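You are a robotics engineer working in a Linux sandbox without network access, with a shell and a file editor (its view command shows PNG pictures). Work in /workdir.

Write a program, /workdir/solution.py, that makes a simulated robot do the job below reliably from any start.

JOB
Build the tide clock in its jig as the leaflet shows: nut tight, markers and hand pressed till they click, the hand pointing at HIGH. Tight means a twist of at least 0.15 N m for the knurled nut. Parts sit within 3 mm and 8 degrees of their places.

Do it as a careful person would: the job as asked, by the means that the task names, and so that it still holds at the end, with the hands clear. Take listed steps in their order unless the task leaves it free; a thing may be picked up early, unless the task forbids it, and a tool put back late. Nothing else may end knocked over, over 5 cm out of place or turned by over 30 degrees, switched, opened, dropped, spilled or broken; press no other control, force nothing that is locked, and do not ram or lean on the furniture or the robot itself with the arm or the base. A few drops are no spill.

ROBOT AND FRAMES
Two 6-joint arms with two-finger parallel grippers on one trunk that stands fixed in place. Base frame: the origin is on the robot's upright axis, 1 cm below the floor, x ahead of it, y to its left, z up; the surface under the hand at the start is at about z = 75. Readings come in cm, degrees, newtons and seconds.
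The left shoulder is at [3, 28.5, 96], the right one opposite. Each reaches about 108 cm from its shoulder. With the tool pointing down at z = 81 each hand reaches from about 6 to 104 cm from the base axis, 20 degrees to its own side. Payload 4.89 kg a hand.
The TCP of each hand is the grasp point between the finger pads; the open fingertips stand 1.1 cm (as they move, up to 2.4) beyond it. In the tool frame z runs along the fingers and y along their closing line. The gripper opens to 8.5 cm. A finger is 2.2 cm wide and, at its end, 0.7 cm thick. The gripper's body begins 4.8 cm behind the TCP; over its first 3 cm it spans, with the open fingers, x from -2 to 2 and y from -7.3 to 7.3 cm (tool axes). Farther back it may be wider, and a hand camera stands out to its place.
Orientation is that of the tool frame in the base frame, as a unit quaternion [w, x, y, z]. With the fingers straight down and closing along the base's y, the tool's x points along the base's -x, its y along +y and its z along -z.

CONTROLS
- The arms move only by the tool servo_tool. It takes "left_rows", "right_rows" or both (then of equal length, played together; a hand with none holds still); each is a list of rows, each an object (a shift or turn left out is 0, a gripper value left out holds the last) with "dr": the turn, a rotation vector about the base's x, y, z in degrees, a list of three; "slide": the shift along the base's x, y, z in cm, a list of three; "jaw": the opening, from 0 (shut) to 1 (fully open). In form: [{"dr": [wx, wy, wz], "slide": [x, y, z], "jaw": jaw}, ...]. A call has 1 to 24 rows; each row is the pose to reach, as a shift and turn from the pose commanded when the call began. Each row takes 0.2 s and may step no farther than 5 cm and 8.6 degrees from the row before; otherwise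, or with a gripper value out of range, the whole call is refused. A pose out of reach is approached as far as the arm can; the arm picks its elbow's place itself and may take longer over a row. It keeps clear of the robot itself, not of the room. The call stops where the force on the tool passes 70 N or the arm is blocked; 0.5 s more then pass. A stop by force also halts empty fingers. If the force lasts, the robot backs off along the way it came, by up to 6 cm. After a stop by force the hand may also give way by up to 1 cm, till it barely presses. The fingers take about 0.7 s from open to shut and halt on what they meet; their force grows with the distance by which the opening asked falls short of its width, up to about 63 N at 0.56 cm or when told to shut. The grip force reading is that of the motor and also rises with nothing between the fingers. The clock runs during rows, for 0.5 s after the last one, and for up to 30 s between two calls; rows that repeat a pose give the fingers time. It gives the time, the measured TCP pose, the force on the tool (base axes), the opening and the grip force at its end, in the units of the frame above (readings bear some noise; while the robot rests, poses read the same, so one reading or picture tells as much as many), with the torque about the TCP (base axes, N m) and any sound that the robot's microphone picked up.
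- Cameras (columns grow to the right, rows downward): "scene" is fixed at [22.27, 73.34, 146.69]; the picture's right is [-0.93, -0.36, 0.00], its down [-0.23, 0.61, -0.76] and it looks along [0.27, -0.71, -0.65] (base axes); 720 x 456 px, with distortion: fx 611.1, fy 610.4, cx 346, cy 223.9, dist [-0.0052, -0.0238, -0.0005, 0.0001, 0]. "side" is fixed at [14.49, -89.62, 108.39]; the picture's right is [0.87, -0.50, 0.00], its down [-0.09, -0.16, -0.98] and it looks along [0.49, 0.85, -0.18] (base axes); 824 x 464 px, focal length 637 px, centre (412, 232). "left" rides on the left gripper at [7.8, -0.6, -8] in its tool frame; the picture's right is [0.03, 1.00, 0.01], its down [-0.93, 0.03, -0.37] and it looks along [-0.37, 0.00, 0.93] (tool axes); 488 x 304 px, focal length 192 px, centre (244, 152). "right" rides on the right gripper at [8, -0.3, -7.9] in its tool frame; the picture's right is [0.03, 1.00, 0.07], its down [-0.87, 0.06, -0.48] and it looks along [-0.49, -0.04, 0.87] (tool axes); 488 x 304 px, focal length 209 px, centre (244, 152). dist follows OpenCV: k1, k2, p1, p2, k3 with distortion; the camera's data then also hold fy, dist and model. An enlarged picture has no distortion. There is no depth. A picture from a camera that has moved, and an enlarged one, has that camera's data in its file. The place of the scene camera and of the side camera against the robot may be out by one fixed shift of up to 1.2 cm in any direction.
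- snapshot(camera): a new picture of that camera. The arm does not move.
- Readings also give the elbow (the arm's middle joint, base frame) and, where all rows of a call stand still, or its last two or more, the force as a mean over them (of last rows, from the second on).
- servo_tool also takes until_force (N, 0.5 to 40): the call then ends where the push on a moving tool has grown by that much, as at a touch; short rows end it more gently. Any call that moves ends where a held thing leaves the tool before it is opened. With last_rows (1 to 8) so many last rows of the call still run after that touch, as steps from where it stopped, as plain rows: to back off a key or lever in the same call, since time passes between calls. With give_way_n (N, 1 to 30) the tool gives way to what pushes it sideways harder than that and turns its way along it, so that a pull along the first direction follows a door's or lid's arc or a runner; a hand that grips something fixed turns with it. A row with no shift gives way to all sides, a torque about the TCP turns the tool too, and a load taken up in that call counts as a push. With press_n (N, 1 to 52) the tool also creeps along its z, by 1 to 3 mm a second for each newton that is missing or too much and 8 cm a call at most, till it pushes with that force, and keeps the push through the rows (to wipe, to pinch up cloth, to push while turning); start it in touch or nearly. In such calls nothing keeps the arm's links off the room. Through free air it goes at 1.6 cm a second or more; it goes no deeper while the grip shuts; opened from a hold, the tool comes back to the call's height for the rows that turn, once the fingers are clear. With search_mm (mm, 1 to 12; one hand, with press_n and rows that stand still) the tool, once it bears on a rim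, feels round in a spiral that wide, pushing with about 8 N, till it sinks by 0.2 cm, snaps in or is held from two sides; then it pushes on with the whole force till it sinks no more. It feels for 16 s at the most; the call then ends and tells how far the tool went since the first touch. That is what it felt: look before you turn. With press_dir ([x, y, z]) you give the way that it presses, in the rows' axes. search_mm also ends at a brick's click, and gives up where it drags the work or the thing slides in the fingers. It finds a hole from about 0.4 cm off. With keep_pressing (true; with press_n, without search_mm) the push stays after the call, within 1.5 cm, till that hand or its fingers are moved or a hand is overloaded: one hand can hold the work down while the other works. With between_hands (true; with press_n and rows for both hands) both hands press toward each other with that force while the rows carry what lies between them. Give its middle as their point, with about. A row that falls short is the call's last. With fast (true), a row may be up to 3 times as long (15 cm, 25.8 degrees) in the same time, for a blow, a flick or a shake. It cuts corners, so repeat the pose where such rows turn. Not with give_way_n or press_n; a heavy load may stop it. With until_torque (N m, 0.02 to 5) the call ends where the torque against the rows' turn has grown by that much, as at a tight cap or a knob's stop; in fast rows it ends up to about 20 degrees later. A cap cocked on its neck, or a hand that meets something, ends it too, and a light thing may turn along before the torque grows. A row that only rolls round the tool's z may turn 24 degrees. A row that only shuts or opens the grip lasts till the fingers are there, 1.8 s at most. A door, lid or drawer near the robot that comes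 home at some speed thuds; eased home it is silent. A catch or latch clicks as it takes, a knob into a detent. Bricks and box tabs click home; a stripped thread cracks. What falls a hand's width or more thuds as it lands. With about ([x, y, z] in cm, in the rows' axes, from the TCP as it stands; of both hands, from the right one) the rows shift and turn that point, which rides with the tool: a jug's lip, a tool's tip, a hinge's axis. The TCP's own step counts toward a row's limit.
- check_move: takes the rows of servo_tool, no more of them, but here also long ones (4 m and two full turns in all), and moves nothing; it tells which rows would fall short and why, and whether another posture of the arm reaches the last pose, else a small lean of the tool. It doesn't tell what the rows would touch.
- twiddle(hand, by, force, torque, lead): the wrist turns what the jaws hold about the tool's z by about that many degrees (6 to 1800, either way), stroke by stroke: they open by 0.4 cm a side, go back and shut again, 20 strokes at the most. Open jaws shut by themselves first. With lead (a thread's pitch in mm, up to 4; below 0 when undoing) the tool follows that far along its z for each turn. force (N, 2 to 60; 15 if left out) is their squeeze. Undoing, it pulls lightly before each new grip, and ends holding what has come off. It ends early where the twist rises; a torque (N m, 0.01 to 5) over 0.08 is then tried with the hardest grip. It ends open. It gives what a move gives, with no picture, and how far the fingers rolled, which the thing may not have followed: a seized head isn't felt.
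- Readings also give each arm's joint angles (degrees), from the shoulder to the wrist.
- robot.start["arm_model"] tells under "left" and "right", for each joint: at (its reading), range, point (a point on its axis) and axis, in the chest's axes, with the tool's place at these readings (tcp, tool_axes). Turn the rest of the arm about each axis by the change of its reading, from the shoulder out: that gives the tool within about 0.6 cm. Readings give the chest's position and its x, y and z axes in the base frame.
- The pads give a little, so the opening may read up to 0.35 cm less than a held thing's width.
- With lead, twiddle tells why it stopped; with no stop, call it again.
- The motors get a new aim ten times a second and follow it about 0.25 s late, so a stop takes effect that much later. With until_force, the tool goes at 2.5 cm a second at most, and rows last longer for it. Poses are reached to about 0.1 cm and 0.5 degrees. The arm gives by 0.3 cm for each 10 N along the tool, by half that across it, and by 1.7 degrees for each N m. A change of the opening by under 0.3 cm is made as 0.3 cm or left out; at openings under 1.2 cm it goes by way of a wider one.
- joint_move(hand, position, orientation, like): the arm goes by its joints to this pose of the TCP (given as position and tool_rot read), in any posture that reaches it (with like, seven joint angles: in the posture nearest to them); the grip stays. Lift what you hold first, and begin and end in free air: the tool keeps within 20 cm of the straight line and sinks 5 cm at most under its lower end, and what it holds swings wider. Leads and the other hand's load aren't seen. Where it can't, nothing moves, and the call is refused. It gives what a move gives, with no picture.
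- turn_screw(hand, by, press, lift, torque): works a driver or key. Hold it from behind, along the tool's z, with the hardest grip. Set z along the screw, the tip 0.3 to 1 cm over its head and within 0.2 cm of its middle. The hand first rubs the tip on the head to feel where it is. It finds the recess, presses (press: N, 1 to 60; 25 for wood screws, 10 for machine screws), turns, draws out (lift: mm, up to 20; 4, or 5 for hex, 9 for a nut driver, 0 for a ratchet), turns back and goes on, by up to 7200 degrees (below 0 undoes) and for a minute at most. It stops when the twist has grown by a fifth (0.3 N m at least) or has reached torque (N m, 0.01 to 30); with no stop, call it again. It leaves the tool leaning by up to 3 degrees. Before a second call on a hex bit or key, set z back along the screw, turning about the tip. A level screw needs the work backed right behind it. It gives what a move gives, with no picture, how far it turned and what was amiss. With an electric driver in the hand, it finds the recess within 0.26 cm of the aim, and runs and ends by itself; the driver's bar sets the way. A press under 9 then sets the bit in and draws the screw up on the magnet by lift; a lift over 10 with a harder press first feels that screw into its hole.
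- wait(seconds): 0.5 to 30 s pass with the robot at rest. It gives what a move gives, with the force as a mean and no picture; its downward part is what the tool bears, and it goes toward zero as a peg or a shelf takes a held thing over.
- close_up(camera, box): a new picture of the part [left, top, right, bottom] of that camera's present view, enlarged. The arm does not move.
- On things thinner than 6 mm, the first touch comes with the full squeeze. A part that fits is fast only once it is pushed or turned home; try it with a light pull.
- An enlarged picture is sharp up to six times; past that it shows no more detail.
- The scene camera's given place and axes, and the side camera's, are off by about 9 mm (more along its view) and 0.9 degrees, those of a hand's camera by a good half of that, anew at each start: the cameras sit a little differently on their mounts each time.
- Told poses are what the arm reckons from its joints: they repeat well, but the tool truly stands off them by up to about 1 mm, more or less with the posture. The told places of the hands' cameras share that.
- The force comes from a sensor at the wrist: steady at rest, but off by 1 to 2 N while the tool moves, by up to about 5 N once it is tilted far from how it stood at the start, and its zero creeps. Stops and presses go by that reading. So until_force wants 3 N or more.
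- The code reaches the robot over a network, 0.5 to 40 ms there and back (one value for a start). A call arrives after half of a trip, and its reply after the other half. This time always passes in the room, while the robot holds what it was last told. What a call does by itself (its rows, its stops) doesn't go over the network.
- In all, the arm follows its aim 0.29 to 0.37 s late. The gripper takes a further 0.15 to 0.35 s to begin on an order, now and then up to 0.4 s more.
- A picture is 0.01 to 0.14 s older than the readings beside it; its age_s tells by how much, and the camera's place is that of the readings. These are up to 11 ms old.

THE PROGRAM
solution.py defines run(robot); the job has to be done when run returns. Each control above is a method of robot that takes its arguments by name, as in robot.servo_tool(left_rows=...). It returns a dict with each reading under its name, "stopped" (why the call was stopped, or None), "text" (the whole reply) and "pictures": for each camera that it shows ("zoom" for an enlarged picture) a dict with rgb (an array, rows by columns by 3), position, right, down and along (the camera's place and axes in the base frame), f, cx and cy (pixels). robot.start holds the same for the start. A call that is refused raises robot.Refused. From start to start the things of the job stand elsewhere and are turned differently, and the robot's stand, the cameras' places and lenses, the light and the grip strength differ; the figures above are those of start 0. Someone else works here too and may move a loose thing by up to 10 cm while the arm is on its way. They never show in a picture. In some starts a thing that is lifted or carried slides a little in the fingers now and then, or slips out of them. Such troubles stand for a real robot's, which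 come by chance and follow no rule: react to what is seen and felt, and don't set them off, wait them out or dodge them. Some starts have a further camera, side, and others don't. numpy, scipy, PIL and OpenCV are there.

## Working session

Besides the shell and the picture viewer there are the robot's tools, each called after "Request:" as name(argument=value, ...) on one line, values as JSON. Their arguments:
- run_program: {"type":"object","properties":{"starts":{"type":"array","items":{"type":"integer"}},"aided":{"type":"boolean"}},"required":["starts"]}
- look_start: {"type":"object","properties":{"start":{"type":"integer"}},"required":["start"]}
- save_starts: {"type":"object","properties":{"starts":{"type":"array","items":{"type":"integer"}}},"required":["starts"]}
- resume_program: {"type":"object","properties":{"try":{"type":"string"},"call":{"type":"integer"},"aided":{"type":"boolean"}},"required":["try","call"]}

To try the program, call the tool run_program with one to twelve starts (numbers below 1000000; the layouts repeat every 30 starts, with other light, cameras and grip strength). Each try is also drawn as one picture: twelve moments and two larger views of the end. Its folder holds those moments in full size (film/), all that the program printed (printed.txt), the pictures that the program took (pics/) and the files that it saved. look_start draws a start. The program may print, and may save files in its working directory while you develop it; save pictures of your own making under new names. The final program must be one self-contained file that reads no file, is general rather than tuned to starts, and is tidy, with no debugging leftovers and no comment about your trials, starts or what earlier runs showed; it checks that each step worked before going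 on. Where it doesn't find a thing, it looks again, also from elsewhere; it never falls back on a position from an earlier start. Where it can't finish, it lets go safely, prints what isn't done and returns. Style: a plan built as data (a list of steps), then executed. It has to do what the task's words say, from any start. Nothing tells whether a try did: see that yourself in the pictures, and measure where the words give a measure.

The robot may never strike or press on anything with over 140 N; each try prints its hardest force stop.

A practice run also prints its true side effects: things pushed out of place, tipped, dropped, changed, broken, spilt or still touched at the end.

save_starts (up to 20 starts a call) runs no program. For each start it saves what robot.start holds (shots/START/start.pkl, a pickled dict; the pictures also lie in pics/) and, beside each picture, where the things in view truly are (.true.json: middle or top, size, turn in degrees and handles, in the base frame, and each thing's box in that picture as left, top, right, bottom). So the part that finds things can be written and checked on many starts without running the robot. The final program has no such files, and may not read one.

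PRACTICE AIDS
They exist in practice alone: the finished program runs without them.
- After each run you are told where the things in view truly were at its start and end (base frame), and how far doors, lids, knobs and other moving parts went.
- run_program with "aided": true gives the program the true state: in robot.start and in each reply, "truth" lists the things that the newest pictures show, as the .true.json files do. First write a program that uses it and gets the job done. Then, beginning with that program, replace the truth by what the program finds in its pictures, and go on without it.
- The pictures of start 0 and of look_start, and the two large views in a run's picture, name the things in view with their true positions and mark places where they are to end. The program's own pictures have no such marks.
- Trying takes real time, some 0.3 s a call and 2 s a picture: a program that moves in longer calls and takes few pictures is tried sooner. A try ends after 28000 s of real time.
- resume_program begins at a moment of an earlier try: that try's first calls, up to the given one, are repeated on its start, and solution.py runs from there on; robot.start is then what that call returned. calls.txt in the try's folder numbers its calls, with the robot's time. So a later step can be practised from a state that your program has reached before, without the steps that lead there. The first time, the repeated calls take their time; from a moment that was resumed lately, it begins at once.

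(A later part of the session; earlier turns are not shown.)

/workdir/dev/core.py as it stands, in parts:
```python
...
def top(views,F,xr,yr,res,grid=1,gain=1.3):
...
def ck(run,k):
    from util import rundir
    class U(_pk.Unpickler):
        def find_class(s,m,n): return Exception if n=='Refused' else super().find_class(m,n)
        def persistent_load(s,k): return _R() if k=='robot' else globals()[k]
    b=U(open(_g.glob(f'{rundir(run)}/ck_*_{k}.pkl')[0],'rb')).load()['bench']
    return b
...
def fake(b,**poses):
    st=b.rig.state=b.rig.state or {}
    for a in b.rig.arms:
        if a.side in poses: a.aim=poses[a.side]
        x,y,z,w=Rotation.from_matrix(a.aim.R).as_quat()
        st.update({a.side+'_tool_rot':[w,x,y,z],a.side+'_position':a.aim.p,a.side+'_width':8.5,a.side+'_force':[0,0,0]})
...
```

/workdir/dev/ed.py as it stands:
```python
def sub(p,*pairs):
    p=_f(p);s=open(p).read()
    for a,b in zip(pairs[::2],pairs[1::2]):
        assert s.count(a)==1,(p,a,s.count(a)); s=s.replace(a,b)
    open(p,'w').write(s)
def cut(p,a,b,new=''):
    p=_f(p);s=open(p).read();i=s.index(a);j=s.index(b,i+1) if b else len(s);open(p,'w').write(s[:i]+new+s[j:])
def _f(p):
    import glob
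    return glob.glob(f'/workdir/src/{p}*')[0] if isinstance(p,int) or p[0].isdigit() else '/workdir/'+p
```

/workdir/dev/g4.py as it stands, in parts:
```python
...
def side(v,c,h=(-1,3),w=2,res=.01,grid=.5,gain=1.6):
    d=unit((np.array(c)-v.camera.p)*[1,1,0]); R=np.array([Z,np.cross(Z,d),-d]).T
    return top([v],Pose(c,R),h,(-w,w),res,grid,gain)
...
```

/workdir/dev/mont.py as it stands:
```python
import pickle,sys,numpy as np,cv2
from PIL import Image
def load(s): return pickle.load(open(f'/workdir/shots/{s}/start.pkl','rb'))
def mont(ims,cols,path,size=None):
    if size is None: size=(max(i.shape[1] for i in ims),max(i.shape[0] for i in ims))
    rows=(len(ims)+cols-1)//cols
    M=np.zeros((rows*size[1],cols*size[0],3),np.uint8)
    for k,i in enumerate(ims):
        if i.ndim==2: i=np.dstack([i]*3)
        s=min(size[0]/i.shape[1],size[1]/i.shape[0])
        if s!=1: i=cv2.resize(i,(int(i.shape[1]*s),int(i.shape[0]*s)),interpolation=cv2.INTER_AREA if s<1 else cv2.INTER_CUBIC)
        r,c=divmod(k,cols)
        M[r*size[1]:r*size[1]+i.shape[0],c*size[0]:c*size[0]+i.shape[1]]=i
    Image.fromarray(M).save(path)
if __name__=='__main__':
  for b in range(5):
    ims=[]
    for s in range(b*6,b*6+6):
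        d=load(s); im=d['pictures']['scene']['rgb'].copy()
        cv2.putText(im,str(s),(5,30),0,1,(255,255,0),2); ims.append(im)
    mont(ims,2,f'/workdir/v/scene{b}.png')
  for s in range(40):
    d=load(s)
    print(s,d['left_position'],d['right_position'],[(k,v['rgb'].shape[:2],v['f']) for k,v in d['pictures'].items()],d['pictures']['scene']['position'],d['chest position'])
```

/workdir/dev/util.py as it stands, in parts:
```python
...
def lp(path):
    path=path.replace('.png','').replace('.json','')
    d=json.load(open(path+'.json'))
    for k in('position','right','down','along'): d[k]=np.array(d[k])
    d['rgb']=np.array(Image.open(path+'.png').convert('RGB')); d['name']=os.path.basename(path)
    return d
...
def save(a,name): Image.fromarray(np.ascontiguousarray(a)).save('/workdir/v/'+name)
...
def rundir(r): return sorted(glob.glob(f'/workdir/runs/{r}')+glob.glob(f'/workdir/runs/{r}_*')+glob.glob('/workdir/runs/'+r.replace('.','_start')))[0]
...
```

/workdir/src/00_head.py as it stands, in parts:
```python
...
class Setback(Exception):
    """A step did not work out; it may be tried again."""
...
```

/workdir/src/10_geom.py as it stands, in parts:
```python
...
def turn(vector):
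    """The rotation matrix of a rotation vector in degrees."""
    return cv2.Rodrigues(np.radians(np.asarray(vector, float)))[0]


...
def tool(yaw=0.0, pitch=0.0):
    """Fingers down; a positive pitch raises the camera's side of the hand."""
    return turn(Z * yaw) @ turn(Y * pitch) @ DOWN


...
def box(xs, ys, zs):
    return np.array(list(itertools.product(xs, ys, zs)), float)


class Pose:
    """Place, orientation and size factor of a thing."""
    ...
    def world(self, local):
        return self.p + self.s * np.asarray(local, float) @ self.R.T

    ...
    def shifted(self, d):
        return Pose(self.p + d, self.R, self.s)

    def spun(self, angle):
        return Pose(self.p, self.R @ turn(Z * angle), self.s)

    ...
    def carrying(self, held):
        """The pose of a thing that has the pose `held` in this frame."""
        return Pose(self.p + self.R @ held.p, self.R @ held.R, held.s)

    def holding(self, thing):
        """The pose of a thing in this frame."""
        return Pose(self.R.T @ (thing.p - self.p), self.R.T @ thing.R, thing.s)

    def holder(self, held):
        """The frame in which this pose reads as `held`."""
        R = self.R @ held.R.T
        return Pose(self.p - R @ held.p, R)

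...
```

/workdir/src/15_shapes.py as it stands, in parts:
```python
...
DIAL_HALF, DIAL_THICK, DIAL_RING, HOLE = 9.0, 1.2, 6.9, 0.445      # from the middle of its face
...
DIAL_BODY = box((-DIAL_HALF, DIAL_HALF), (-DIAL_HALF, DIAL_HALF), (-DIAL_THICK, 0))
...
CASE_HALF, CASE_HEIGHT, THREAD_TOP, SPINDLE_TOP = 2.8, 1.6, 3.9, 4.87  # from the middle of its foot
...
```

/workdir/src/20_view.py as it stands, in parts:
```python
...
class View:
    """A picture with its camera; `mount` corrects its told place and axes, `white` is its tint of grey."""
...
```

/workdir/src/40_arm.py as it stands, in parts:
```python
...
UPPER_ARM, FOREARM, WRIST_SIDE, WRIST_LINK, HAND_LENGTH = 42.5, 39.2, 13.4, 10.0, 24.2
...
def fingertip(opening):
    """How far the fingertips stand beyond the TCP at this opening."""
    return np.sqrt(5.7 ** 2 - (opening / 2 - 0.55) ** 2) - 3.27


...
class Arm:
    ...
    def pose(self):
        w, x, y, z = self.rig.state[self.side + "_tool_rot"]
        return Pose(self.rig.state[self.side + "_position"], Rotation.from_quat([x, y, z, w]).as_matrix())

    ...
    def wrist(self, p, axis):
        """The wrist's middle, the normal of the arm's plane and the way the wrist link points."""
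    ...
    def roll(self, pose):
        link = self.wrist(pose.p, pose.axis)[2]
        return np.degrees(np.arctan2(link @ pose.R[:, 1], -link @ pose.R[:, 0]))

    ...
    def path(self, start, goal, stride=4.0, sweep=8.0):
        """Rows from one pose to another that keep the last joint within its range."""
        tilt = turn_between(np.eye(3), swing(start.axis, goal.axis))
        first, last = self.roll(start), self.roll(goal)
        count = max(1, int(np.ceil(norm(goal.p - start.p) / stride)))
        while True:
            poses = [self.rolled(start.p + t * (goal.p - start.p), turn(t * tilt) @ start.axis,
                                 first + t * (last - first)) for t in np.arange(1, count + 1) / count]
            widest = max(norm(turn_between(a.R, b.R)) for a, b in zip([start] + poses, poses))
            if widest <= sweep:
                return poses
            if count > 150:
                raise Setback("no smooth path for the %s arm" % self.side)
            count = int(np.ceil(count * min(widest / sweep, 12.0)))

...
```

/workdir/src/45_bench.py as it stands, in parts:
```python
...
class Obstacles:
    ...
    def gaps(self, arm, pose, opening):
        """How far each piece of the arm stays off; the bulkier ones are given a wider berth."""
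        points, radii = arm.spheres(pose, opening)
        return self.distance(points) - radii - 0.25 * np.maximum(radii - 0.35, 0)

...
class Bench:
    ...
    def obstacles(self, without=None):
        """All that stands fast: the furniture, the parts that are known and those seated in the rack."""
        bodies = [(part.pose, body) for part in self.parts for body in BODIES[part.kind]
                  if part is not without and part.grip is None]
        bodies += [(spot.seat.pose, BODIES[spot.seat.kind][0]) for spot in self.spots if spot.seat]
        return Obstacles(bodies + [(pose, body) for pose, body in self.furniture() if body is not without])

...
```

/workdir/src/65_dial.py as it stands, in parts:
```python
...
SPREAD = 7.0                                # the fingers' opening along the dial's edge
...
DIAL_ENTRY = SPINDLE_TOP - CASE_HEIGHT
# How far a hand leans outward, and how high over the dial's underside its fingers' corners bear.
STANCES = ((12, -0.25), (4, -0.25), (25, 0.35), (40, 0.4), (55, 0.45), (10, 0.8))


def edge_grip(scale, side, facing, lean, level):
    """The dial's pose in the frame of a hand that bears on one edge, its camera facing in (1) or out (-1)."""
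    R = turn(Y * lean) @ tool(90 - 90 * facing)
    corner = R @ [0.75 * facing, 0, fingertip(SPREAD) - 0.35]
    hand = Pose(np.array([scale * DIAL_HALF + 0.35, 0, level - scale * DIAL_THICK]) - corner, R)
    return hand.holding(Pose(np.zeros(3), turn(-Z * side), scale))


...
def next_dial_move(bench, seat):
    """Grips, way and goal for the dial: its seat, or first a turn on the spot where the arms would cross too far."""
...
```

View /workdir/v/m.png

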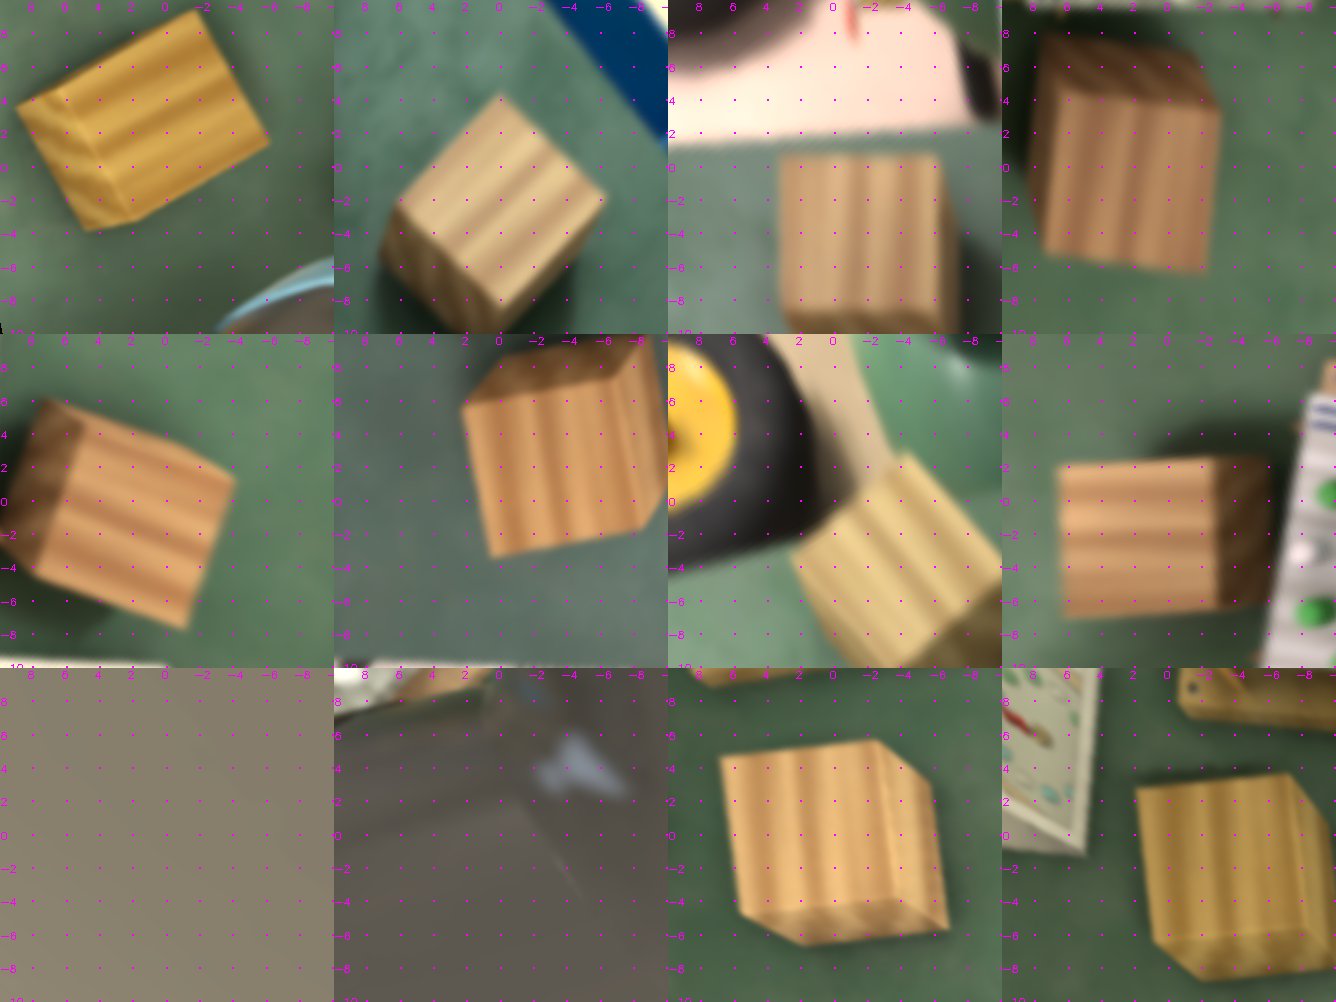

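```bash
cd /workdir/dev && cat > j2.py <<'E'
exec(open('core.py').read())
from util import *
ims=[]
for r in ('025.43','025.51','025.52','025.54','025.58','022.41','022.42','022.45','022.48','022.49','022.50','021.61'):
    d=rundir(r);b=ck(r,1)
    fs=sorted(glob.glob(d+'/film/*'));acc=[]
    for f,z in ((d+'/pics/000_scene.png',0),(fs[-1],-1.2)):
        p=lp(d+'/pics/000_scene');p['rgb']=np.array(Image.open(f).convert('RGB').resize(p['rgb'].shape[1::-1]))
        v=View(p)
        F=Pose(b.dial.world(Z*z),b.dial.R)
        acc.append(top([v],F,(-14,14),(-14,14),0.1,0,1.0))
    ims.append((acc[0]*.5+acc[1]*.7).clip(0,255).astype(np.uint8))
save(np.vstack([np.hstack(ims[i:i+4]) for i in (0,4,8)]),'m.png')
E
python j2.py
```

```text
(no output)
```

View /workdir/v/m.png

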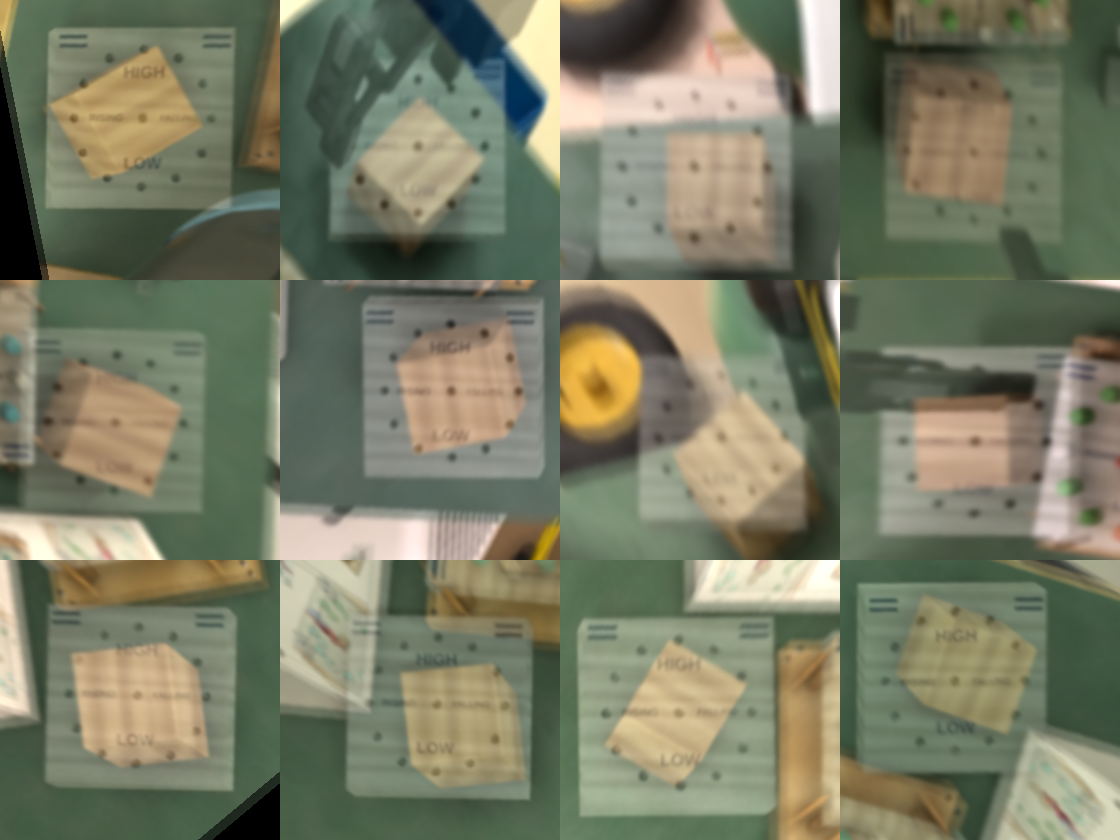

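```bash
cd /workdir && grep -H "dial plan" runs/02[0-5]*/log.txt | awk '{print $1,$4,$5,$6}' | sed 's/runs.//;s/.log.txt//' | tr '\n' ';'; echo; python - <<'E'
import json,glob
for f in glob.glob('shots/27/pics/*scene.true.json'):
    d=json.load(open(f)); print([t for t in (d if isinstance(d,list) else d.get('things',d)) if 'dial' in str(t)[:60]][:1])
E
```

```text
020_start31:#89 2.393 0 0;020_start32:#132 0.440 0 0;020_start33:#86 0.008 0 0;020_start34:#86 2.097 0 0;020_start35:#86 0.002 0 0;020_start36:#89 8.945 0 0;021_start37:#90 2.041 0 0;021_start38:#90 2.280 0 0;021_start39:#89 2.497 0 0;021_start40:#89 2.097 0 0;021_start41:#104 2.543 0 0;021_start61:#90 2.392 0 0;021_start65:#89 0.004 0 0;021_start66:#89 0.677 0 0;021_start66:#122 2.219 0 0;022_start41:#90 2.544 0 0;022_start42:#89 1.980 0 0;022_start45:#90 3.342 0 1;022_start46:#89 1.946 0 0;022_start47:#89 0.785 0 0;022_start47:#120 2.411 0 0;022_start48:#89 3.404 0 1;022_start49:#91 3.279 1 0;022_start50:#90 0.007 0 0;025_start43:#126 1.069 1 0;025_start44:#89 3.437 0 1;025_start51:#98 2.165 0 0;025_start52:#89 1.810 0 0;025_start53:#89 0.244 0 0;025_start54:#89 2.534 0 0;025_start55:#89 7.257 0 5;025_start56:#90 2.019 0 0;025_start58:#89 5.669 0 5;025_start58:#120 0.464 0 0;025_start58:#152 3.204 1 0;025_start59:#90 0.257 0 0;025_start59:#121 2.178 0 0;
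[{'name': 'tide dial', 'centre': [84.7, 36.0, 78.7], 'size': [18.4, 18.4, 1.2], 'yaw': -170.0, 'tilt': 0, 'foot_top_z': [78.1, 79.3], 'box': [401, 98, 483, 159]}]
```

Request:
save_starts(starts=[87,117,147,177,207,237])

```text
shots/87: start.pkl, pics/000_scene.true.json, pics/000_right.true.json, pics/000_left.true.json, pics/000_side.true.json
shots/117: start.pkl, pics/000_scene.true.json, pics/000_right.true.json, pics/000_left.true.json, pics/000_side.true.json
shots/147: start.pkl, pics/000_scene.true.json, pics/000_right.true.json, pics/000_left.true.json, pics/000_side.true.json
shots/177: start.pkl, pics/000_scene.true.json, pics/000_right.true.json, pics/000_left.true.json, pics/000_side.true.json
shots/207: start.pkl, pics/000_scene.true.json, pics/000_right.true.json, pics/000_left.true.json, pics/000_side.true.json
shots/237: start.pkl, pics/000_scene.true.json, pics/000_right.true.json, pics/000_left.true.json, pics/000_side.true.json
```

```bash
cd /workdir && python - <<'E'
import json,glob
for s in (27,87,117,147,177,207,237):
  for f in glob.glob(f'shots/{s}/pics/*scene.true.json'):
    d=json.load(open(f)); d=d if isinstance(d,list) else d.get('things',d)
    print(s,[(t['name'][:9],t['centre'],t['yaw'],t['size'][0]) for t in d if t['name'] in('tide dial','clock movement','knurled nut')], len(d),[t['centre'][:2] for t in d if 'marker' in t['name']][:3])
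E
```

```text
27 [('clock mov', [69.9, 29.2, 76.2], -24.0, 5.7), ('tide dial', [84.7, 36.0, 78.7], -170.0, 18.4), ('knurled n', [61.4, -2.6, 74.2], 129.0, 2.2)] 16 [[79.3, -27.1], [66.6, -6.5], [88.6, -28.5]]
87 [('clock mov', [69.9, 29.2, 76.2], -24.0, 5.7), ('tide dial', [84.7, 36.0, 78.7], -170.0, 18.4), ('knurled n', [61.4, -2.6, 74.2], 129.0, 2.2)] 16 [[79.3, -27.1], [66.6, -6.4], [88.6, -28.5]]
117 [('clock mov', [69.9, 29.2, 76.2], -24.0, 5.7), ('tide dial', [84.7, 36.0, 78.7], -170.0, 18.4), ('knurled n', [61.4, -2.6, 74.2], 129.0, 2.2)] 16 [[79.3, -27.1], [66.5, -6.4], [88.6, -28.5]]
147 [('clock mov', [69.9, 29.2, 76.2], -24.0, 5.7), ('tide dial', [84.7, 36.0, 78.7], -170.0, 18.4), ('knurled n', [61.4, -2.6, 74.2], 129.0, 2.2)] 16 [[79.3, -27.1], [66.2, -6.4], [88.6, -28.5]]
177 [('clock mov', [69.9, 29.2, 76.2], -24.0, 5.7), ('tide dial', [84.7, 36.0, 78.7], -170.0, 18.4), ('knurled n', [61.4, -2.6, 74.2], 129.0, 2.2)] 16 [[79.3, -27.1], [66.5, -6.3], [88.6, -28.5]]
207 [('clock mov', [69.9, 29.2, 76.2], -24.0, 5.7), ('tide dial', [84.7, 36.0, 78.7], -170.0, 18.4), ('knurled n', [61.4, -2.6, 74.2], 129.0, 2.2)] 16 [[79.3, -27.1], [66.5, -6.3], [88.6, -28.5]]
237 [('clock mov', [69.9, 29.2, 76.2], -24.0, 5.7), ('tide dial', [84.7, 36.0, 78.7], -170.0, 18.4), ('knurled n', [61.4, -2.6, 74.2], 129.0, 2.2)] 16 [[79.3, -27.1], [66.8, -6.2], [88.6, -28.5]]
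```

```bash
cd /workdir/dev && nproc && python - <<'E'
from ed import *
sub(40,'''            if widest <= sweep:
                return poses
            if count > 150:
                raise Setback("no smooth path for the %s arm" % self.side)
''','''            if widest <= sweep or count > 150:
                return poses
''')
E
cat > j3.py <<'E'
exec(open('core.py').read())
from util import *
import copy,multiprocessing as mp
note=lambda *a:None
R={}
for f in sorted(glob.glob('../runs/02[0-5]*/ck_*_1.pkl')):
    d=f.split('/')[2];R[int(d.split('start')[1])%30]=d
B={k:ck(d,1) for k,d in R.items()}
if len(sys.argv)<2:
  for k,b in sorted(B.items()): print(k,b.jig,b.jig.holding(b.dial),b.jig.holding(b.leaflet).p.round(1),round(b.scale,3))
  sys.exit()
def make(seed):
    rs=np.random.RandomState(seed);i,j=rs.choice(list(B),2);k=rs.choice(list(B))
    b=copy.deepcopy(B[i]);fake(b)
    old=Pose(b.jig.p,b.jig.R);new=Pose([B[j].jig.p[0]+rs.uniform(-2,2),B[k].jig.p[1]+rs.uniform(-2,2),old.p[2]],B[j].jig.R)
    mv=lambda p:new.carrying(old.holding(p))
    for n in('dial','pedestal','jig','rack','leaflet'):
        if getattr(b,n): setattr(b,n,mv(getattr(b,n)))
    if b.scrap_tray: b.scrap_tray=(mv(b.scrap_tray[0]),b.scrap_tray[1])
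    for p in b.parts: p.pose=mv(p.pose)
    b.spots=[]
    b.dial=b.dial.spun(rs.uniform(0,360))
    return b
def one(seed):
    b=make(seed);d0=b.dial
    seat = Pose(b.jig.world(Z * (CASE_HEIGHT + DIAL_THICK)), b.jig.R, b.scale);log=[]
    for _ in range(6):
        try: grips,way,goal,e=next_dial_move(b,seat)
        except Setback:
            if 'nudge' in globals() and (g:=nudge(b)): b.dial=g;log.append('N');continue
            return seed,False,b.jig,d0,log
        log.append([round(180-b.dial.holder(g).tilt) for g in grips.values()]);b.dial=goal
        if goal is seat: return seed,True,b.jig,d0,log
    return seed,False,b.jig,d0,log
if __name__=='__main__':
  with mp.Pool() as p:
    res=p.map(one,range(int(sys.argv[1])),1)
  for r in res:
    if not r[1] or 'N' in r[4] or max(max(l) for l in r[4])>12: print(r)
  print(sum(r[1] for r in res),len(res))
E
python j3.py; time python j3.py 120
```

```text
2
1 <[60.49 -2.55 76.15] yaw-2.8 tilt0.0> <[ 2.78 25.64  4.32] yaw107.5 tilt0.0> [16.3  0.  -1.4] 1.072
2 <[48.55 13.01 74.81] yaw5.0 tilt0.0> <[ 2.18 25.67  4.28] yaw34.8 tilt0.0> [16.2 -0.  -1.4] 1.062
3 <[63.01  3.41 74.33] yaw5.3 tilt0.0> <[-2.72 27.38  4.26] yaw-6.2 tilt0.0> [15.  -2.1 -1.3] 1.047
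4 <[60.63 -0.37 75.29] yaw3.1 tilt0.0> <[ 0.91 15.32  4.39] yaw46.0 tilt0.0> [14.5 -0.8 -1.3] 0.973
5 <[46.86 -7.92 75.98] yaw-3.2 tilt0.0> <[ 1.46 22.77  4.33] yaw7.1 tilt0.0> [15.4 -0.2 -1.3] 1.037
6 <[51.48 -4.7  76.15] yaw0.6 tilt0.0> <[ 0.24 24.5   4.24] yaw177.2 tilt0.0> [16.3 -0.2 -1.4] 1.073
7 <[58.38 10.45 74.64] yaw4.3 tilt0.0> <[ 1.77 22.    4.38] yaw4.3 tilt0.0> [16.2 -0.1 -1.2] 1.063
8 <[54.53 -5.96 74.32] yaw-1.8 tilt0.0> <[-1.59 19.57  4.63] yaw2.5 tilt0.0> [13.5  0.6 -1.2] 1.042
9 <[54.46  1.07 74.23] yaw-4.8 tilt0.0> <[ 1.64 17.3   4.38] yaw115.6 tilt0.0> [14.2 -6.1 -1.3] 1.013
10 <[60.66  7.97 75.31] yaw-3.1 tilt0.0> <[ 3.33 20.44  4.28] yaw-78.7 tilt0.0> [16.3 -0.1 -1.3] 1.023
11 <[53.91 17.17 76.16] yaw5.7 tilt0.0> <[-4.66 19.52  4.43] yaw-87.5 tilt0.0> [16.2 -0.  -1.3] 1.013
12 <[50.15  5.12 75.39] yaw5.6 tilt0.0> <[-2.87 31.8   4.27] yaw76.3 tilt0.0> [16.3 -0.1 -1.2] 0.935
13 <[47.76  8.08 74.98] yaw5.0 tilt0.0> <[-9.54 25.59  4.5 ] yaw10.8 tilt0.0> [15.9  4.4 -1.3] 0.979
14 <[56.36  9.63 75.06] yaw-3.7 tilt0.0> <[-1.76 18.62  4.36] yaw161.7 tilt0.0> [15.3 10.2 -1.5] 0.986
15 <[46.96 -4.14 74.93] yaw-1.8 tilt0.0> <[-0.85 16.83  4.24] yaw9.3 tilt0.0> [16.2 -0.1 -1.2] 1.048
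16 <[61.95 10.78 75.38] yaw6.3 tilt0.0> <[ 0.46 17.84  4.53] yaw21.6 tilt0.0> [14.5 -4.6 -1.2] 0.957
17 <[54.91 11.73 74.66] yaw3.2 tilt0.0> <[-1.09 17.29  4.17] yaw-138.6 tilt0.0> [14.7  4.8 -1.2] 0.942
18 <[61.55 13.78 74.74] yaw3.0 tilt0.0> <[ 1.34 23.62  4.22] yaw-101.1 tilt0.0> [14.7 -0.  -1.2] 0.989
19 <[45.75  1.08 75.54] yaw0.6 tilt0.0> <[ 6.47 21.66  4.45] yaw-85.9 tilt0.0> [16.3 -0.5 -1.3] 1.006
20 <[56.2  -0.87 74.52] yaw-5.0 tilt0.0> <[ 1.37 25.04  4.22] yaw0.7 tilt0.0> [16.3 -0.1 -1.3] 1.08
21 <[52.19  1.54 74.87] yaw1.7 tilt0.0> <[-4.15 25.14  4.48] yaw140.9 tilt0.0> [13.3 -1.4 -1.3] 0.964
22 <[52.12 -8.77 76.05] yaw-4.9 tilt0.0> <[ 3.28 28.35  4.31] yaw85.7 tilt0.0> [16.3  0.  -1.4] 1.081
23 <[50.05 17.69 76.15] yaw5.5 tilt0.0> <[-6.23 28.4   4.4 ] yaw24.1 tilt0.0> [16.2 -0.1 -1.3] 0.953
24 <[51.54 10.03 75.74] yaw5.5 tilt0.0> <[ 0.8  19.05  4.28] yaw-91.0 tilt0.0> [16.2 -0.1 -1.1] 0.967
25 <[44.86 13.67 74.96] yaw-0.1 tilt0.0> <[ 0.87 17.47  4.15] yaw101.1 tilt0.0> [16.3 -0.1 -1.3] 0.96
26 <[67.59  3.86 74.88] yaw-4.7 tilt0.0> <[ 1.09 20.23  4.28] yaw-58.1 tilt0.0> [16.2 -0.1 -1.2] 1.0
27 <[80.04  6.87 74.87] yaw-2.4 tilt0.0> <[ 3.47 29.39  4.41] yaw-77.6 tilt0.0> [15.6  2.  -1.2] 1.02
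28 <[46.46 11.58 74.28] yaw-0.9 tilt0.0> <[ 4.46 17.22  4.15] yaw-179.1 tilt0.0> [15.9  1.9 -1.3] 1.006
29 <[62.91  8.82 74.36] yaw1.5 tilt0.0> <[ 0.28 17.31  4.28] yaw-32.2 tilt0.0> [16.2 -0.1 -1.3] 0.975
(4, True, <[53.6  11.45 74.87] yaw3.2 tilt0.0>, <[55.44 41.   79.28] yaw144.8 tilt0.0>, [[12, 25], [12, 12]])
(18, True, <[56.09 12.65 76.16] yaw-3.7 tilt0.0>, <[52.69 32.43 80.59] yaw-124.1 tilt0.0>, [[12, 25], [12, 12]])
(20, False, <[81.86 15.59 75.29] yaw-2.4 tilt0.0>, <[83.4  30.86 79.67] yaw-92.6 tilt0.0>, [[4, 40]])
(25, False, <[79.15 12.52 75.98] yaw-2.4 tilt0.0>, <[81.56 35.21 80.32] yaw152.7 tilt0.0>, [[12, 25], [4, 40]])
(34, False, <[79.73 16.85 74.81] yaw-2.4 tilt0.0>, <[82.98 42.41 79.09] yaw-166.4 tilt0.0>, [])
(55, False, <[81.95 -6.97 75.38] yaw-2.4 tilt0.0>, <[83.16 10.84 79.91] yaw13.3 tilt0.0>, [[12, 10]])
(85, True, <[60.61  8.98 76.16] yaw-2.8 tilt0.0>, <[56.91 28.7  80.59] yaw178.5 tilt0.0>, [[12, 12], [12, 25], [12, 12]])
(95, True, <[61.12  8.55 76.15] yaw-3.1 tilt0.0>, <[56.45 37.25 80.55] yaw131.3 tilt0.0>, [[12, 25]])
(96, True, <[81.61  8.56 74.87] yaw-2.4 tilt0.0>, <[78.51 33.85 79.35] yaw31.4 tilt0.0>, [[12, 40], [12, 25]])
(106, False, <[79.94 -5.96 74.66] yaw-2.4 tilt0.0>, <[79.57 11.36 78.83] yaw-96.2 tilt0.0>, [[12, 12], [12, 25]])
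(114, True, <[57.53  8.73 76.16] yaw-3.7 tilt0.0>, <[54.12 28.5  80.59] yaw-80.5 tilt0.0>, [[12, 25]])
115 120
real	0m30.838s
user	1m0.775s
sys	0m0.076s
```

```bash
cd /workdir/dev && python - <<'E'
from ed import *
sub(65,'''# How far a hand leans outward, and how high over the dial's underside its fingers' corners bear.
STANCES = ((12, -0.25), (4, -0.25), (25, 0.35), (40, 0.4), (55, 0.45), (10, 0.8))
''','''# How far a hand leans outward and along the edge, and how high over the dial's underside its fingers' corners bear.
STANCES = ((12, 0, -0.25), (4, 0, -0.25), (12, 7, -0.1), (12, -7, -0.1), (25, 0, 0.35), (10, 0, 0.8), (40, 0, 0.4),
           (0, 10, 0.4), (0, -10, 0.4), (-6, 0, 0.4))
''','''facing, lean, level):''','''facing, lean, sway, level):''',
'''    R = turn(Y * lean) @ tool(90 - 90 * facing)
    corner = R @ [0.75 * facing, 0, fingertip(SPREAD) - 0.35]
''','''    R = turn(Y * lean) @ turn(X * sway) @ tool(90 - 90 * facing)
    corners = box((0.75 * facing,), (-SPREAD / 2, SPREAD / 2), (fingertip(SPREAD) - 0.35,)) @ R.T
    corner = corners[corners[:, 2].argmax()] * [1, 0, 1]
''')
E
python - <<'E'
s=open('j3.py').read()
s=s.replace("k=rs.choice(list(B))","k=rs.choice(list(B));j=27 if os.environ.get('FAR') else j")
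s=s.replace("def one(seed)","""def nudge(b):
    if not os.environ.get('NUDGE'): return
    for out in sorted((b.dial.spun(s).R[:,0] for s in (0,90,180,270)),key=lambda o:-o@(b.dial.p-b.right.shoulder))[:2]:
        if (b.pedestal.p-b.dial.p)@out<1: return b.dial.shifted(-2*out)
def one(seed)""").replace("if not r[1] or 'N' in r[4] or max(max(l) for l in r[4])>12","if not r[1]")
open('j3.py','w').write(s)
E
FAR=1 python j3.py 60;FAR=1 NUDGE=1 python j3.py 60
```

```text
(0, False, <[81.41 -7.34 74.93] yaw-2.4 tilt0.0>, <[81.26  9.51 79.17] yaw-48.1 tilt0.0>, [[12, 12]])
(2, False, <[81.76 12.57 74.23] yaw-2.4 tilt0.0>, <[84.12 29.8  78.61] yaw-72.2 tilt0.0>, [])
(3, False, <[81.4   2.35 76.16] yaw-2.4 tilt0.0>, <[77.55 22.05 80.59] yaw115.1 tilt0.0>, [[12, 14], [12, 12]])
(4, False, <[78.73 11.45 74.87] yaw-2.4 tilt0.0>, <[83.42 40.68 79.28] yaw139.3 tilt0.0>, [[4, 40]])
(6, False, <[78.88 -2.12 76.16] yaw-2.4 tilt0.0>, <[75.03 17.58 80.59] yaw43.4 tilt0.0>, [[12, 10]])
(8, False, <[79.   -1.36 75.29] yaw-2.4 tilt0.0>, <[80.54 13.91 79.67] yaw-22.4 tilt0.0>, [[12, 12]])
(10, False, <[80.57 14.77 75.31] yaw-2.4 tilt0.0>, <[84.75 35.06 79.59] yaw98.4 tilt0.0>, [])
(11, False, <[79.89 12.48 74.88] yaw-2.4 tilt0.0>, <[81.82 32.64 79.16] yaw90.8 tilt0.0>, [])
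(15, False, <[80.4  -5.69 74.23] yaw-2.4 tilt0.0>, <[82.76 11.53 78.61] yaw48.0 tilt0.0>, [[6, 12]])
(17, False, <[81.41 15.33 74.74] yaw-2.4 tilt0.0>, <[83.74 38.88 78.97] yaw-173.0 tilt0.0>, [])
(21, False, <[80.76 11.81 75.31] yaw-2.4 tilt0.0>, <[84.93 32.1  79.59] yaw-98.5 tilt0.0>, [])
(25, False, <[79.15 12.52 75.98] yaw-2.4 tilt0.0>, <[81.56 35.21 80.32] yaw152.7 tilt0.0>, [[12, 25], [4, 40]])
(26, False, <[81.11  2.24 76.05] yaw-2.4 tilt0.0>, <[85.57 30.43 80.36] yaw36.7 tilt0.0>, [[10, 25]])
(27, False, <[81.7   0.94 75.06] yaw-2.4 tilt0.0>, <[80.71 19.62 79.42] yaw-62.3 tilt0.0>, [[12, 12]])
(33, False, <[80.72 15.35 74.87] yaw-2.4 tilt0.0>, <[77.62 40.65 79.35] yaw178.1 tilt0.0>, [])
(34, False, <[79.73 16.85 74.81] yaw-2.4 tilt0.0>, <[82.98 42.41 79.09] yaw-166.4 tilt0.0>, [])
(39, False, <[81.28  7.44 75.31] yaw-2.4 tilt0.0>, <[85.45 27.72 79.59] yaw-142.7 tilt0.0>, [[4, 25]])
(42, False, <[78.77  9.94 74.64] yaw-2.4 tilt0.0>, <[81.46 31.84 79.02] yaw-143.3 tilt0.0>, [[12, 14]])
(45, False, <[79.16  7.13 75.39] yaw-2.4 tilt0.0>, <[77.62 39.03 79.65] yaw-126.1 tilt0.0>, [[12, 40]])
(47, False, <[81.68 -4.66 74.32] yaw-2.4 tilt0.0>, <[80.9  14.95 78.96] yaw134.0 tilt0.0>, [[10, 12], [12, 10], [12, 10]])
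(49, False, <[81.08 -0.15 76.16] yaw-2.4 tilt0.0>, <[77.24 19.54 80.59] yaw-175.3 tilt0.0>, [[12, 10], [12, 12]])
(50, False, <[78.34  5.56 75.54] yaw-2.4 tilt0.0>, <[85.71 26.93 79.99] yaw-80.6 tilt0.0>, [])
(55, False, <[81.95 -6.97 75.38] yaw-2.4 tilt0.0>, <[83.16 10.84 79.91] yaw13.3 tilt0.0>, [[12, 10]])
(56, False, <[81.37 13.43 76.05] yaw-2.4 tilt0.0>, <[85.82 41.62 80.36] yaw-60.9 tilt0.0>, [])
(59, False, <[80.59 12.7  74.52] yaw-2.4 tilt0.0>, <[82.99 37.67 78.74] yaw141.5 tilt0.0>, [[4, 25]])
35 60
(0, False, <[81.41 -7.34 74.93] yaw-2.4 tilt0.0>, <[81.26  9.51 79.17] yaw-48.1 tilt0.0>, [[12, 12], 'N', 'N'])
(3, False, <[81.4   2.35 76.16] yaw-2.4 tilt0.0>, <[77.55 22.05 80.59] yaw115.1 tilt0.0>, [[12, 14], [12, 12], 'N', 'N'])
(4, False, <[78.73 11.45 74.87] yaw-2.4 tilt0.0>, <[83.42 40.68 79.28] yaw139.3 tilt0.0>, [[4, 40], 'N', 'N'])
(6, False, <[78.88 -2.12 76.16] yaw-2.4 tilt0.0>, <[75.03 17.58 80.59] yaw43.4 tilt0.0>, [[12, 10], 'N', 'N'])
(8, False, <[79.   -1.36 75.29] yaw-2.4 tilt0.0>, <[80.54 13.91 79.67] yaw-22.4 tilt0.0>, [[12, 12], 'N', 'N'])
(10, False, <[80.57 14.77 75.31] yaw-2.4 tilt0.0>, <[84.75 35.06 79.59] yaw98.4 tilt0.0>, ['N', 'N'])
(15, False, <[80.4  -5.69 74.23] yaw-2.4 tilt0.0>, <[82.76 11.53 78.61] yaw48.0 tilt0.0>, [[6, 12], 'N', 'N'])
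(17, False, <[81.41 15.33 74.74] yaw-2.4 tilt0.0>, <[83.74 38.88 78.97] yaw-173.0 tilt0.0>, ['N', 'N'])
(21, False, <[80.76 11.81 75.31] yaw-2.4 tilt0.0>, <[84.93 32.1  79.59] yaw-98.5 tilt0.0>, ['N', 'N'])
(25, False, <[79.15 12.52 75.98] yaw-2.4 tilt0.0>, <[81.56 35.21 80.32] yaw152.7 tilt0.0>, [[12, 25], [4, 40], 'N', 'N'])
(26, False, <[81.11  2.24 76.05] yaw-2.4 tilt0.0>, <[85.57 30.43 80.36] yaw36.7 tilt0.0>, [[10, 25], 'N', 'N'])
(27, False, <[81.7   0.94 75.06] yaw-2.4 tilt0.0>, <[80.71 19.62 79.42] yaw-62.3 tilt0.0>, [[12, 12], 'N', 'N'])
(33, False, <[80.72 15.35 74.87] yaw-2.4 tilt0.0>, <[77.62 40.65 79.35] yaw178.1 tilt0.0>, ['N', 'N'])
(34, False, <[79.73 16.85 74.81] yaw-2.4 tilt0.0>, <[82.98 42.41 79.09] yaw-166.4 tilt0.0>, ['N', 'N'])
(42, False, <[78.77  9.94 74.64] yaw-2.4 tilt0.0>, <[81.46 31.84 79.02] yaw-143.3 tilt0.0>, [[12, 14], 'N', 'N'])
(45, False, <[79.16  7.13 75.39] yaw-2.4 tilt0.0>, <[77.62 39.03 79.65] yaw-126.1 tilt0.0>, [[12, 40], 'N', 'N'])
(47, False, <[81.68 -4.66 74.32] yaw-2.4 tilt0.0>, <[80.9  14.95 78.96] yaw134.0 tilt0.0>, [[10, 12], [12, 10], [12, 10], 'N', 'N'])
(49, False, <[81.08 -0.15 76.16] yaw-2.4 tilt0.0>, <[77.24 19.54 80.59] yaw-175.3 tilt0.0>, [[12, 10], [12, 12], 'N', 'N'])
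(55, False, <[81.95 -6.97 75.38] yaw-2.4 tilt0.0>, <[83.16 10.84 79.91] yaw13.3 tilt0.0>, [[12, 10], 'N', 'N'])
(59, False, <[80.59 12.7  74.52] yaw-2.4 tilt0.0>, <[82.99 37.67 78.74] yaw141.5 tilt0.0>, [[4, 25], 'N', [4, 40], 'N'])
40 60
```

```bash
cd /workdir/dev && cat > j4.py <<'E'
import os;os.environ['FAR']='1'
import sys;seeds=list(map(int,sys.argv[1:]));__name__='x'
exec(open('j3.py').read())
def ext(arm,pose):
    middle, normal, link = arm.wrist(pose.p, pose.axis)
    out = middle - WRIST_LINK * link - arm.shoulder
    return np.hypot(out @ np.cross(normal, Z),out[2])
for seed in seeds:
  b=make(seed);seat = Pose(b.jig.world(Z * (CASE_HEIGHT + DIAL_THICK)), b.jig.R, b.scale)
  b.dial=Pose(b.dial.p,seat.R,b.scale);ob=b.obstacles(DIAL_BODY)
  print(seed,b.dial,seat,b.leaflet)
  for arm in b.rig.arms:
    for st in STANCES:
      s=''
      for facing in (1,-1):
        g=edge_grip(b.scale,180-90*arm.sign,facing,*st)
        for d in (b.dial,seat):
            p=d.holder(g);gp=ob.gaps(arm,p,SPREAD)
            s+=f' | {ext(arm,p):.1f} r{arm.roll(p):.0f} {gp.min():.1f}@{gp.argmin()-len(gp)}'
      print(' ',arm.side[0],st,s)
E
python j4.py 55 6 42
```

```text
55 <[83.16 10.84 79.91] yaw-2.4 tilt0.0> <[81.95 -6.97 78.06] yaw-2.4 tilt0.0> <[ 96.28 -12.21  74.21] axis176.3 tilt59.7>
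  l (12, 0, -0.25)  | 68.7 r-90 2.2@-110 | 72.9 r-103 0.2@-157 | 68.7 r90 2.2@-200 | 72.9 r77 0.2@-167
  l (4, 0, -0.25)  | 69.4 r-92 2.2@-110 | 74.3 r-105 0.5@-156 | 69.4 r88 2.2@-200 | 74.3 r75 0.5@-166
  l (12, 7, -0.1)  | 71.8 r-88 2.0@-110 | 75.8 r-101 -0.1@-150 | 71.8 r92 2.0@-200 | 75.8 r79 -0.1@-160
  l (12, -7, -0.1)  | 65.7 r-91 2.0@-160 | 70.2 r-104 -0.1@-200 | 65.7 r89 2.0@-150 | 70.2 r76 -0.1@-110
  l (25, 0, 0.35)  | 67.9 r-85 2.3@-160 | 70.9 r-99 -0.2@-157 | 67.9 r95 2.3@-150 | 70.9 r81 -0.2@-167
  l (10, 0, 0.8)  | 69.0 r-90 2.3@-110 | 73.3 r-103 0.4@-154 | 69.0 r90 2.3@-200 | 73.3 r77 0.4@-164
  l (40, 0, 0.4)  | 67.4 r-79 2.3@-160 | 69.3 r-96 -0.7@-158 | 67.4 r101 2.3@-150 | 69.3 r84 -2.4@-9
  l (0, 10, 0.4)  | 74.2 r-93 2.1@-110 | 79.2 r-105 0.3@-140 | 74.2 r87 2.1@-200 | 79.2 r75 0.3@-200
  l (0, -10, 0.4)  | 65.6 r-94 2.1@-160 | 71.2 r-106 0.3@-190 | 65.6 r86 2.1@-150 | 71.2 r74 0.3@-150
  l (-6, 0, 0.4)  | 70.5 r-95 2.3@-110 | 76.3 r-108 0.6@-150 | 70.5 r85 2.3@-200 | 76.3 r72 0.6@-160
  r (12, 0, -0.25)  | 74.6 r110 1.2@-74 | 67.0 r98 0.6@-150 | 74.6 r-70 1.2@-65 | 67.0 r-82 0.6@-160
  r (4, 0, -0.25)  | 76.5 r112 1.2@-74 | 68.2 r100 0.8@-150 | 76.5 r-68 1.2@-65 | 68.2 r-80 0.8@-160
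  r (12, 7, -0.1)  | 72.1 r112 1.3@-74 | 64.2 r99 -0.1@-150 | 72.1 r-68 1.3@-65 | 64.2 r-81 -0.1@-160
  r (12, -7, -0.1)  | 77.4 r108 1.0@-74 | 70.0 r96 -0.1@-200 | 77.4 r-72 1.0@-65 | 70.0 r-84 -0.1@-110
  r (25, 0, 0.35)  | 72.1 r108 1.5@-74 | 65.4 r94 0.9@-200 | 72.1 r-72 1.5@-65 | 65.4 r-86 0.9@-160
  r (10, 0, 0.8)  | 75.2 r111 1.9@-74 | 67.4 r98 1.3@-74 | 75.2 r-69 1.9@-65 | 67.4 r-82 1.3@-65
  r (40, 0, 0.4)  | 69.8 r106 1.4@-83 | 64.2 r89 0.6@-200 | 69.8 r-74 1.4@-56 | 64.2 r-91 0.6@-160
  r (0, 10, 0.4)  | 73.8 r114 1.6@-160 | 64.8 r102 0.3@-140 | 73.8 r-66 1.6@-150 | 64.8 r-78 0.3@-200
  r (0, -10, 0.4)  | 81.3 r112 1.1@-74 | 73.1 r101 0.3@-190 | 81.3 r-68 1.1@-65 | 73.1 r-79 0.3@-150
  r (-6, 0, 0.4)  | 79.0 r115 1.6@-74 | 69.9 r103 1.3@-39 | 79.0 r-65 1.6@-65 | 69.9 r-77 1.3@-102
6 <[75.03 17.58 80.59] yaw-2.4 tilt0.0> <[78.88 -2.12 79.  ] yaw-2.4 tilt0.0> <[95.1  -2.8  74.86] axis177.8 tilt59.6>
  l (12, 0, -0.25)  | 59.5 r-84 2.3@-160 | 68.0 r-99 0.2@-207 | 59.5 r96 2.3@-150 | 68.0 r81 0.2@-117
  l (4, 0, -0.25)  | 60.0 r-87 2.3@-110 | 69.3 r-102 0.5@-206 | 60.0 r93 2.3@-200 | 69.3 r78 0.5@-116
  l (12, 7, -0.1)  | 62.7 r-83 2.0@-110 | 71.0 r-98 -0.0@-150 | 62.7 r97 2.0@-200 | 71.0 r82 -0.0@-160
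  l (12, -7, -0.1)  | 56.4 r-85 2.0@-160 | 65.2 r-101 -0.0@-200 | 56.4 r95 2.0@-150 | 65.2 r79 -0.0@-110
  l (25, 0, 0.35)  | 59.2 r-78 2.3@-160 | 66.3 r-96 -0.1@-206 | 59.2 r102 2.3@-200 | 66.3 r84 -0.1@-116
  l (10, 0, 0.8)  | 59.8 r-85 2.4@-160 | 68.4 r-100 0.5@-204 | 59.8 r95 2.4@-150 | 68.4 r80 0.5@-114
  l (40, 0, 0.4)  | 59.3 r-71 2.3@-160 | 64.9 r-91 -0.6@-207 | 59.3 r109 2.3@-200 | 64.9 r89 -2.1@-13
  l (0, 10, 0.4)  | 64.8 r-88 2.2@-110 | 74.2 r-102 0.4@-150 | 64.8 r92 2.2@-200 | 74.2 r78 0.4@-200
  l (0, -10, 0.4)  | 55.9 r-88 2.2@-160 | 66.0 r-103 0.4@-200 | 55.9 r92 2.2@-150 | 66.0 r77 0.4@-150
  l (-6, 0, 0.4)  | 60.8 r-90 2.3@-110 | 71.1 r-105 0.6@-200 | 60.8 r90 2.3@-200 | 71.1 r75 0.6@-110
  r (12, 0, -0.25)  | 70.6 r116 0.8@-120 | 65.3 r101 0.7@-200 | 70.6 r-64 0.8@-190 | 65.3 r-79 0.7@-160
  r (4, 0, -0.25)  | 72.8 r118 0.8@-120 | 66.7 r104 0.9@-200 | 72.8 r-62 0.8@-190 | 66.7 r-76 0.9@-160
  r (12, 7, -0.1)  | 68.3 r118 0.6@-130 | 62.6 r103 -0.0@-150 | 68.3 r-62 0.6@-180 | 62.6 r-77 -0.0@-160
  r (12, -7, -0.1)  | 73.2 r114 1.0@-120 | 68.3 r99 -0.0@-200 | 73.2 r-66 1.0@-190 | 68.3 r-81 -0.0@-110
  r (25, 0, 0.35)  | 67.5 r114 0.9@-130 | 63.4 r97 1.0@-200 | 67.5 r-66 0.9@-180 | 63.4 r-83 1.0@-160
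  r (10, 0, 0.8)  | 71.3 r117 1.2@-130 | 65.8 r102 1.6@-38 | 71.3 r-63 1.2@-180 | 65.8 r-78 1.6@-101
  r (40, 0, 0.4)  | 64.7 r113 0.8@-130 | 61.8 r93 0.7@-200 | 64.7 r-67 0.8@-180 | 61.8 r-87 0.7@-160
  r (0, 10, 0.4)  | 70.6 r120 0.5@-120 | 63.6 r105 0.4@-150 | 70.6 r-60 0.5@-190 | 63.6 r-75 0.4@-200
  r (0, -10, 0.4)  | 77.6 r117 1.2@-120 | 71.7 r104 0.4@-200 | 77.6 r-63 1.2@-190 | 71.7 r-76 0.4@-150
  r (-6, 0, 0.4)  | 75.8 r121 1.0@-120 | 68.8 r107 1.6@-75 | 75.8 r-59 1.0@-190 | 68.8 r-73 1.6@-66
42 <[81.46 31.84 79.02] yaw-2.4 tilt0.0> <[78.77  9.94 77.61] yaw-2.4 tilt0.0> <[94.99  9.17 73.41] axis177.5 tilt59.7>
  l (12, 0, -0.25)  | 65.5 r-73 2.3@-110 | 64.2 r-90 0.8@-200 | 65.5 r107 2.3@-200 | 64.2 r90 0.8@-160
  l (4, 0, -0.25)  | 65.2 r-76 2.3@-160 | 64.9 r-92 1.0@-200 | 65.2 r104 2.3@-200 | 64.9 r88 1.0@-160
  l (12, 7, -0.1)  | 68.7 r-72 2.1@-110 | 67.3 r-88 0.1@-150 | 68.7 r108 2.1@-200 | 67.3 r92 0.1@-160
  l (12, -7, -0.1)  | 62.4 r-74 2.1@-160 | 61.2 r-91 0.1@-200 | 62.4 r106 2.1@-150 | 61.2 r89 0.1@-110
  l (25, 0, 0.35)  | 66.4 r-67 2.3@-110 | 63.3 r-85 1.1@-200 | 66.4 r113 2.3@-200 | 63.3 r95 1.1@-160
  l (10, 0, 0.8)  | 65.6 r-74 2.4@-110 | 64.4 r-90 1.9@-200 | 65.6 r106 2.4@-200 | 64.4 r90 1.9@-160
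  l (40, 0, 0.4)  | 67.9 r-59 2.3@-160 | 62.9 r-79 0.6@-29 | 67.9 r121 2.3@-200 | 62.9 r101 -1.6@-9
  l (0, 10, 0.4)  | 69.6 r-78 2.2@-110 | 69.7 r-94 0.5@-150 | 69.6 r102 2.2@-200 | 69.7 r86 0.5@-200
  l (0, -10, 0.4)  | 60.8 r-77 2.2@-160 | 61.2 r-94 0.5@-200 | 60.8 r103 2.2@-150 | 61.2 r86 0.5@-150
  l (-6, 0, 0.4)  | 65.0 r-79 2.3@-160 | 66.1 r-96 1.8@-160 | 65.0 r101 2.3@-200 | 66.1 r84 1.8@-200
  r (12, 0, -0.25)  | 83.9 r123 0.4@-101 | 69.6 r110 0.8@-200 | 83.9 r-57 0.4@-38 | 69.6 r-70 0.8@-160
  r (4, 0, -0.25)  | 86.2 r124 0.5@-101 | 71.4 r112 1.0@-200 | 86.2 r-56 0.5@-38 | 71.4 r-68 1.0@-160
  r (12, 7, -0.1)  | 81.8 r124 0.4@-101 | 67.2 r112 0.1@-150 | 81.8 r-56 0.4@-38 | 67.2 r-68 0.1@-160
  r (12, -7, -0.1)  | 86.2 r120 0.4@-104 | 72.3 r108 0.1@-200 | 86.2 r-60 0.4@-41 | 72.3 r-72 0.1@-110
  r (25, 0, 0.35)  | 80.5 r122 0.5@-101 | 67.1 r107 1.1@-200 | 80.5 r-58 0.5@-38 | 67.1 r-73 1.1@-160
  r (10, 0, 0.8)  | 84.5 r123 1.0@-101 | 70.1 r110 1.9@-200 | 84.5 r-57 1.0@-38 | 70.1 r-70 1.9@-160
  r (40, 0, 0.4)  | 77.6 r122 0.4@-102 | 64.9 r105 0.8@-200 | 77.6 r-58 -1.1@-7 | 64.9 r-75 0.8@-160
  r (0, 10, 0.4)  | 84.3 r126 0.9@-200 | 68.8 r114 0.5@-150 | 84.3 r-54 0.9@-110 | 68.8 r-66 0.5@-200
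  r (0, -10, 0.4)  | 90.8 r123 0.5@-103 | 76.3 r111 0.5@-200 | 90.8 r-57 0.5@-40 | 76.3 r-69 0.5@-150
  r (-6, 0, 0.4)  | 89.4 r126 1.0@-101 | 74.0 r115 1.8@-160 | 89.4 r-54 1.0@-38 | 74.0 r-65 1.8@-200
```

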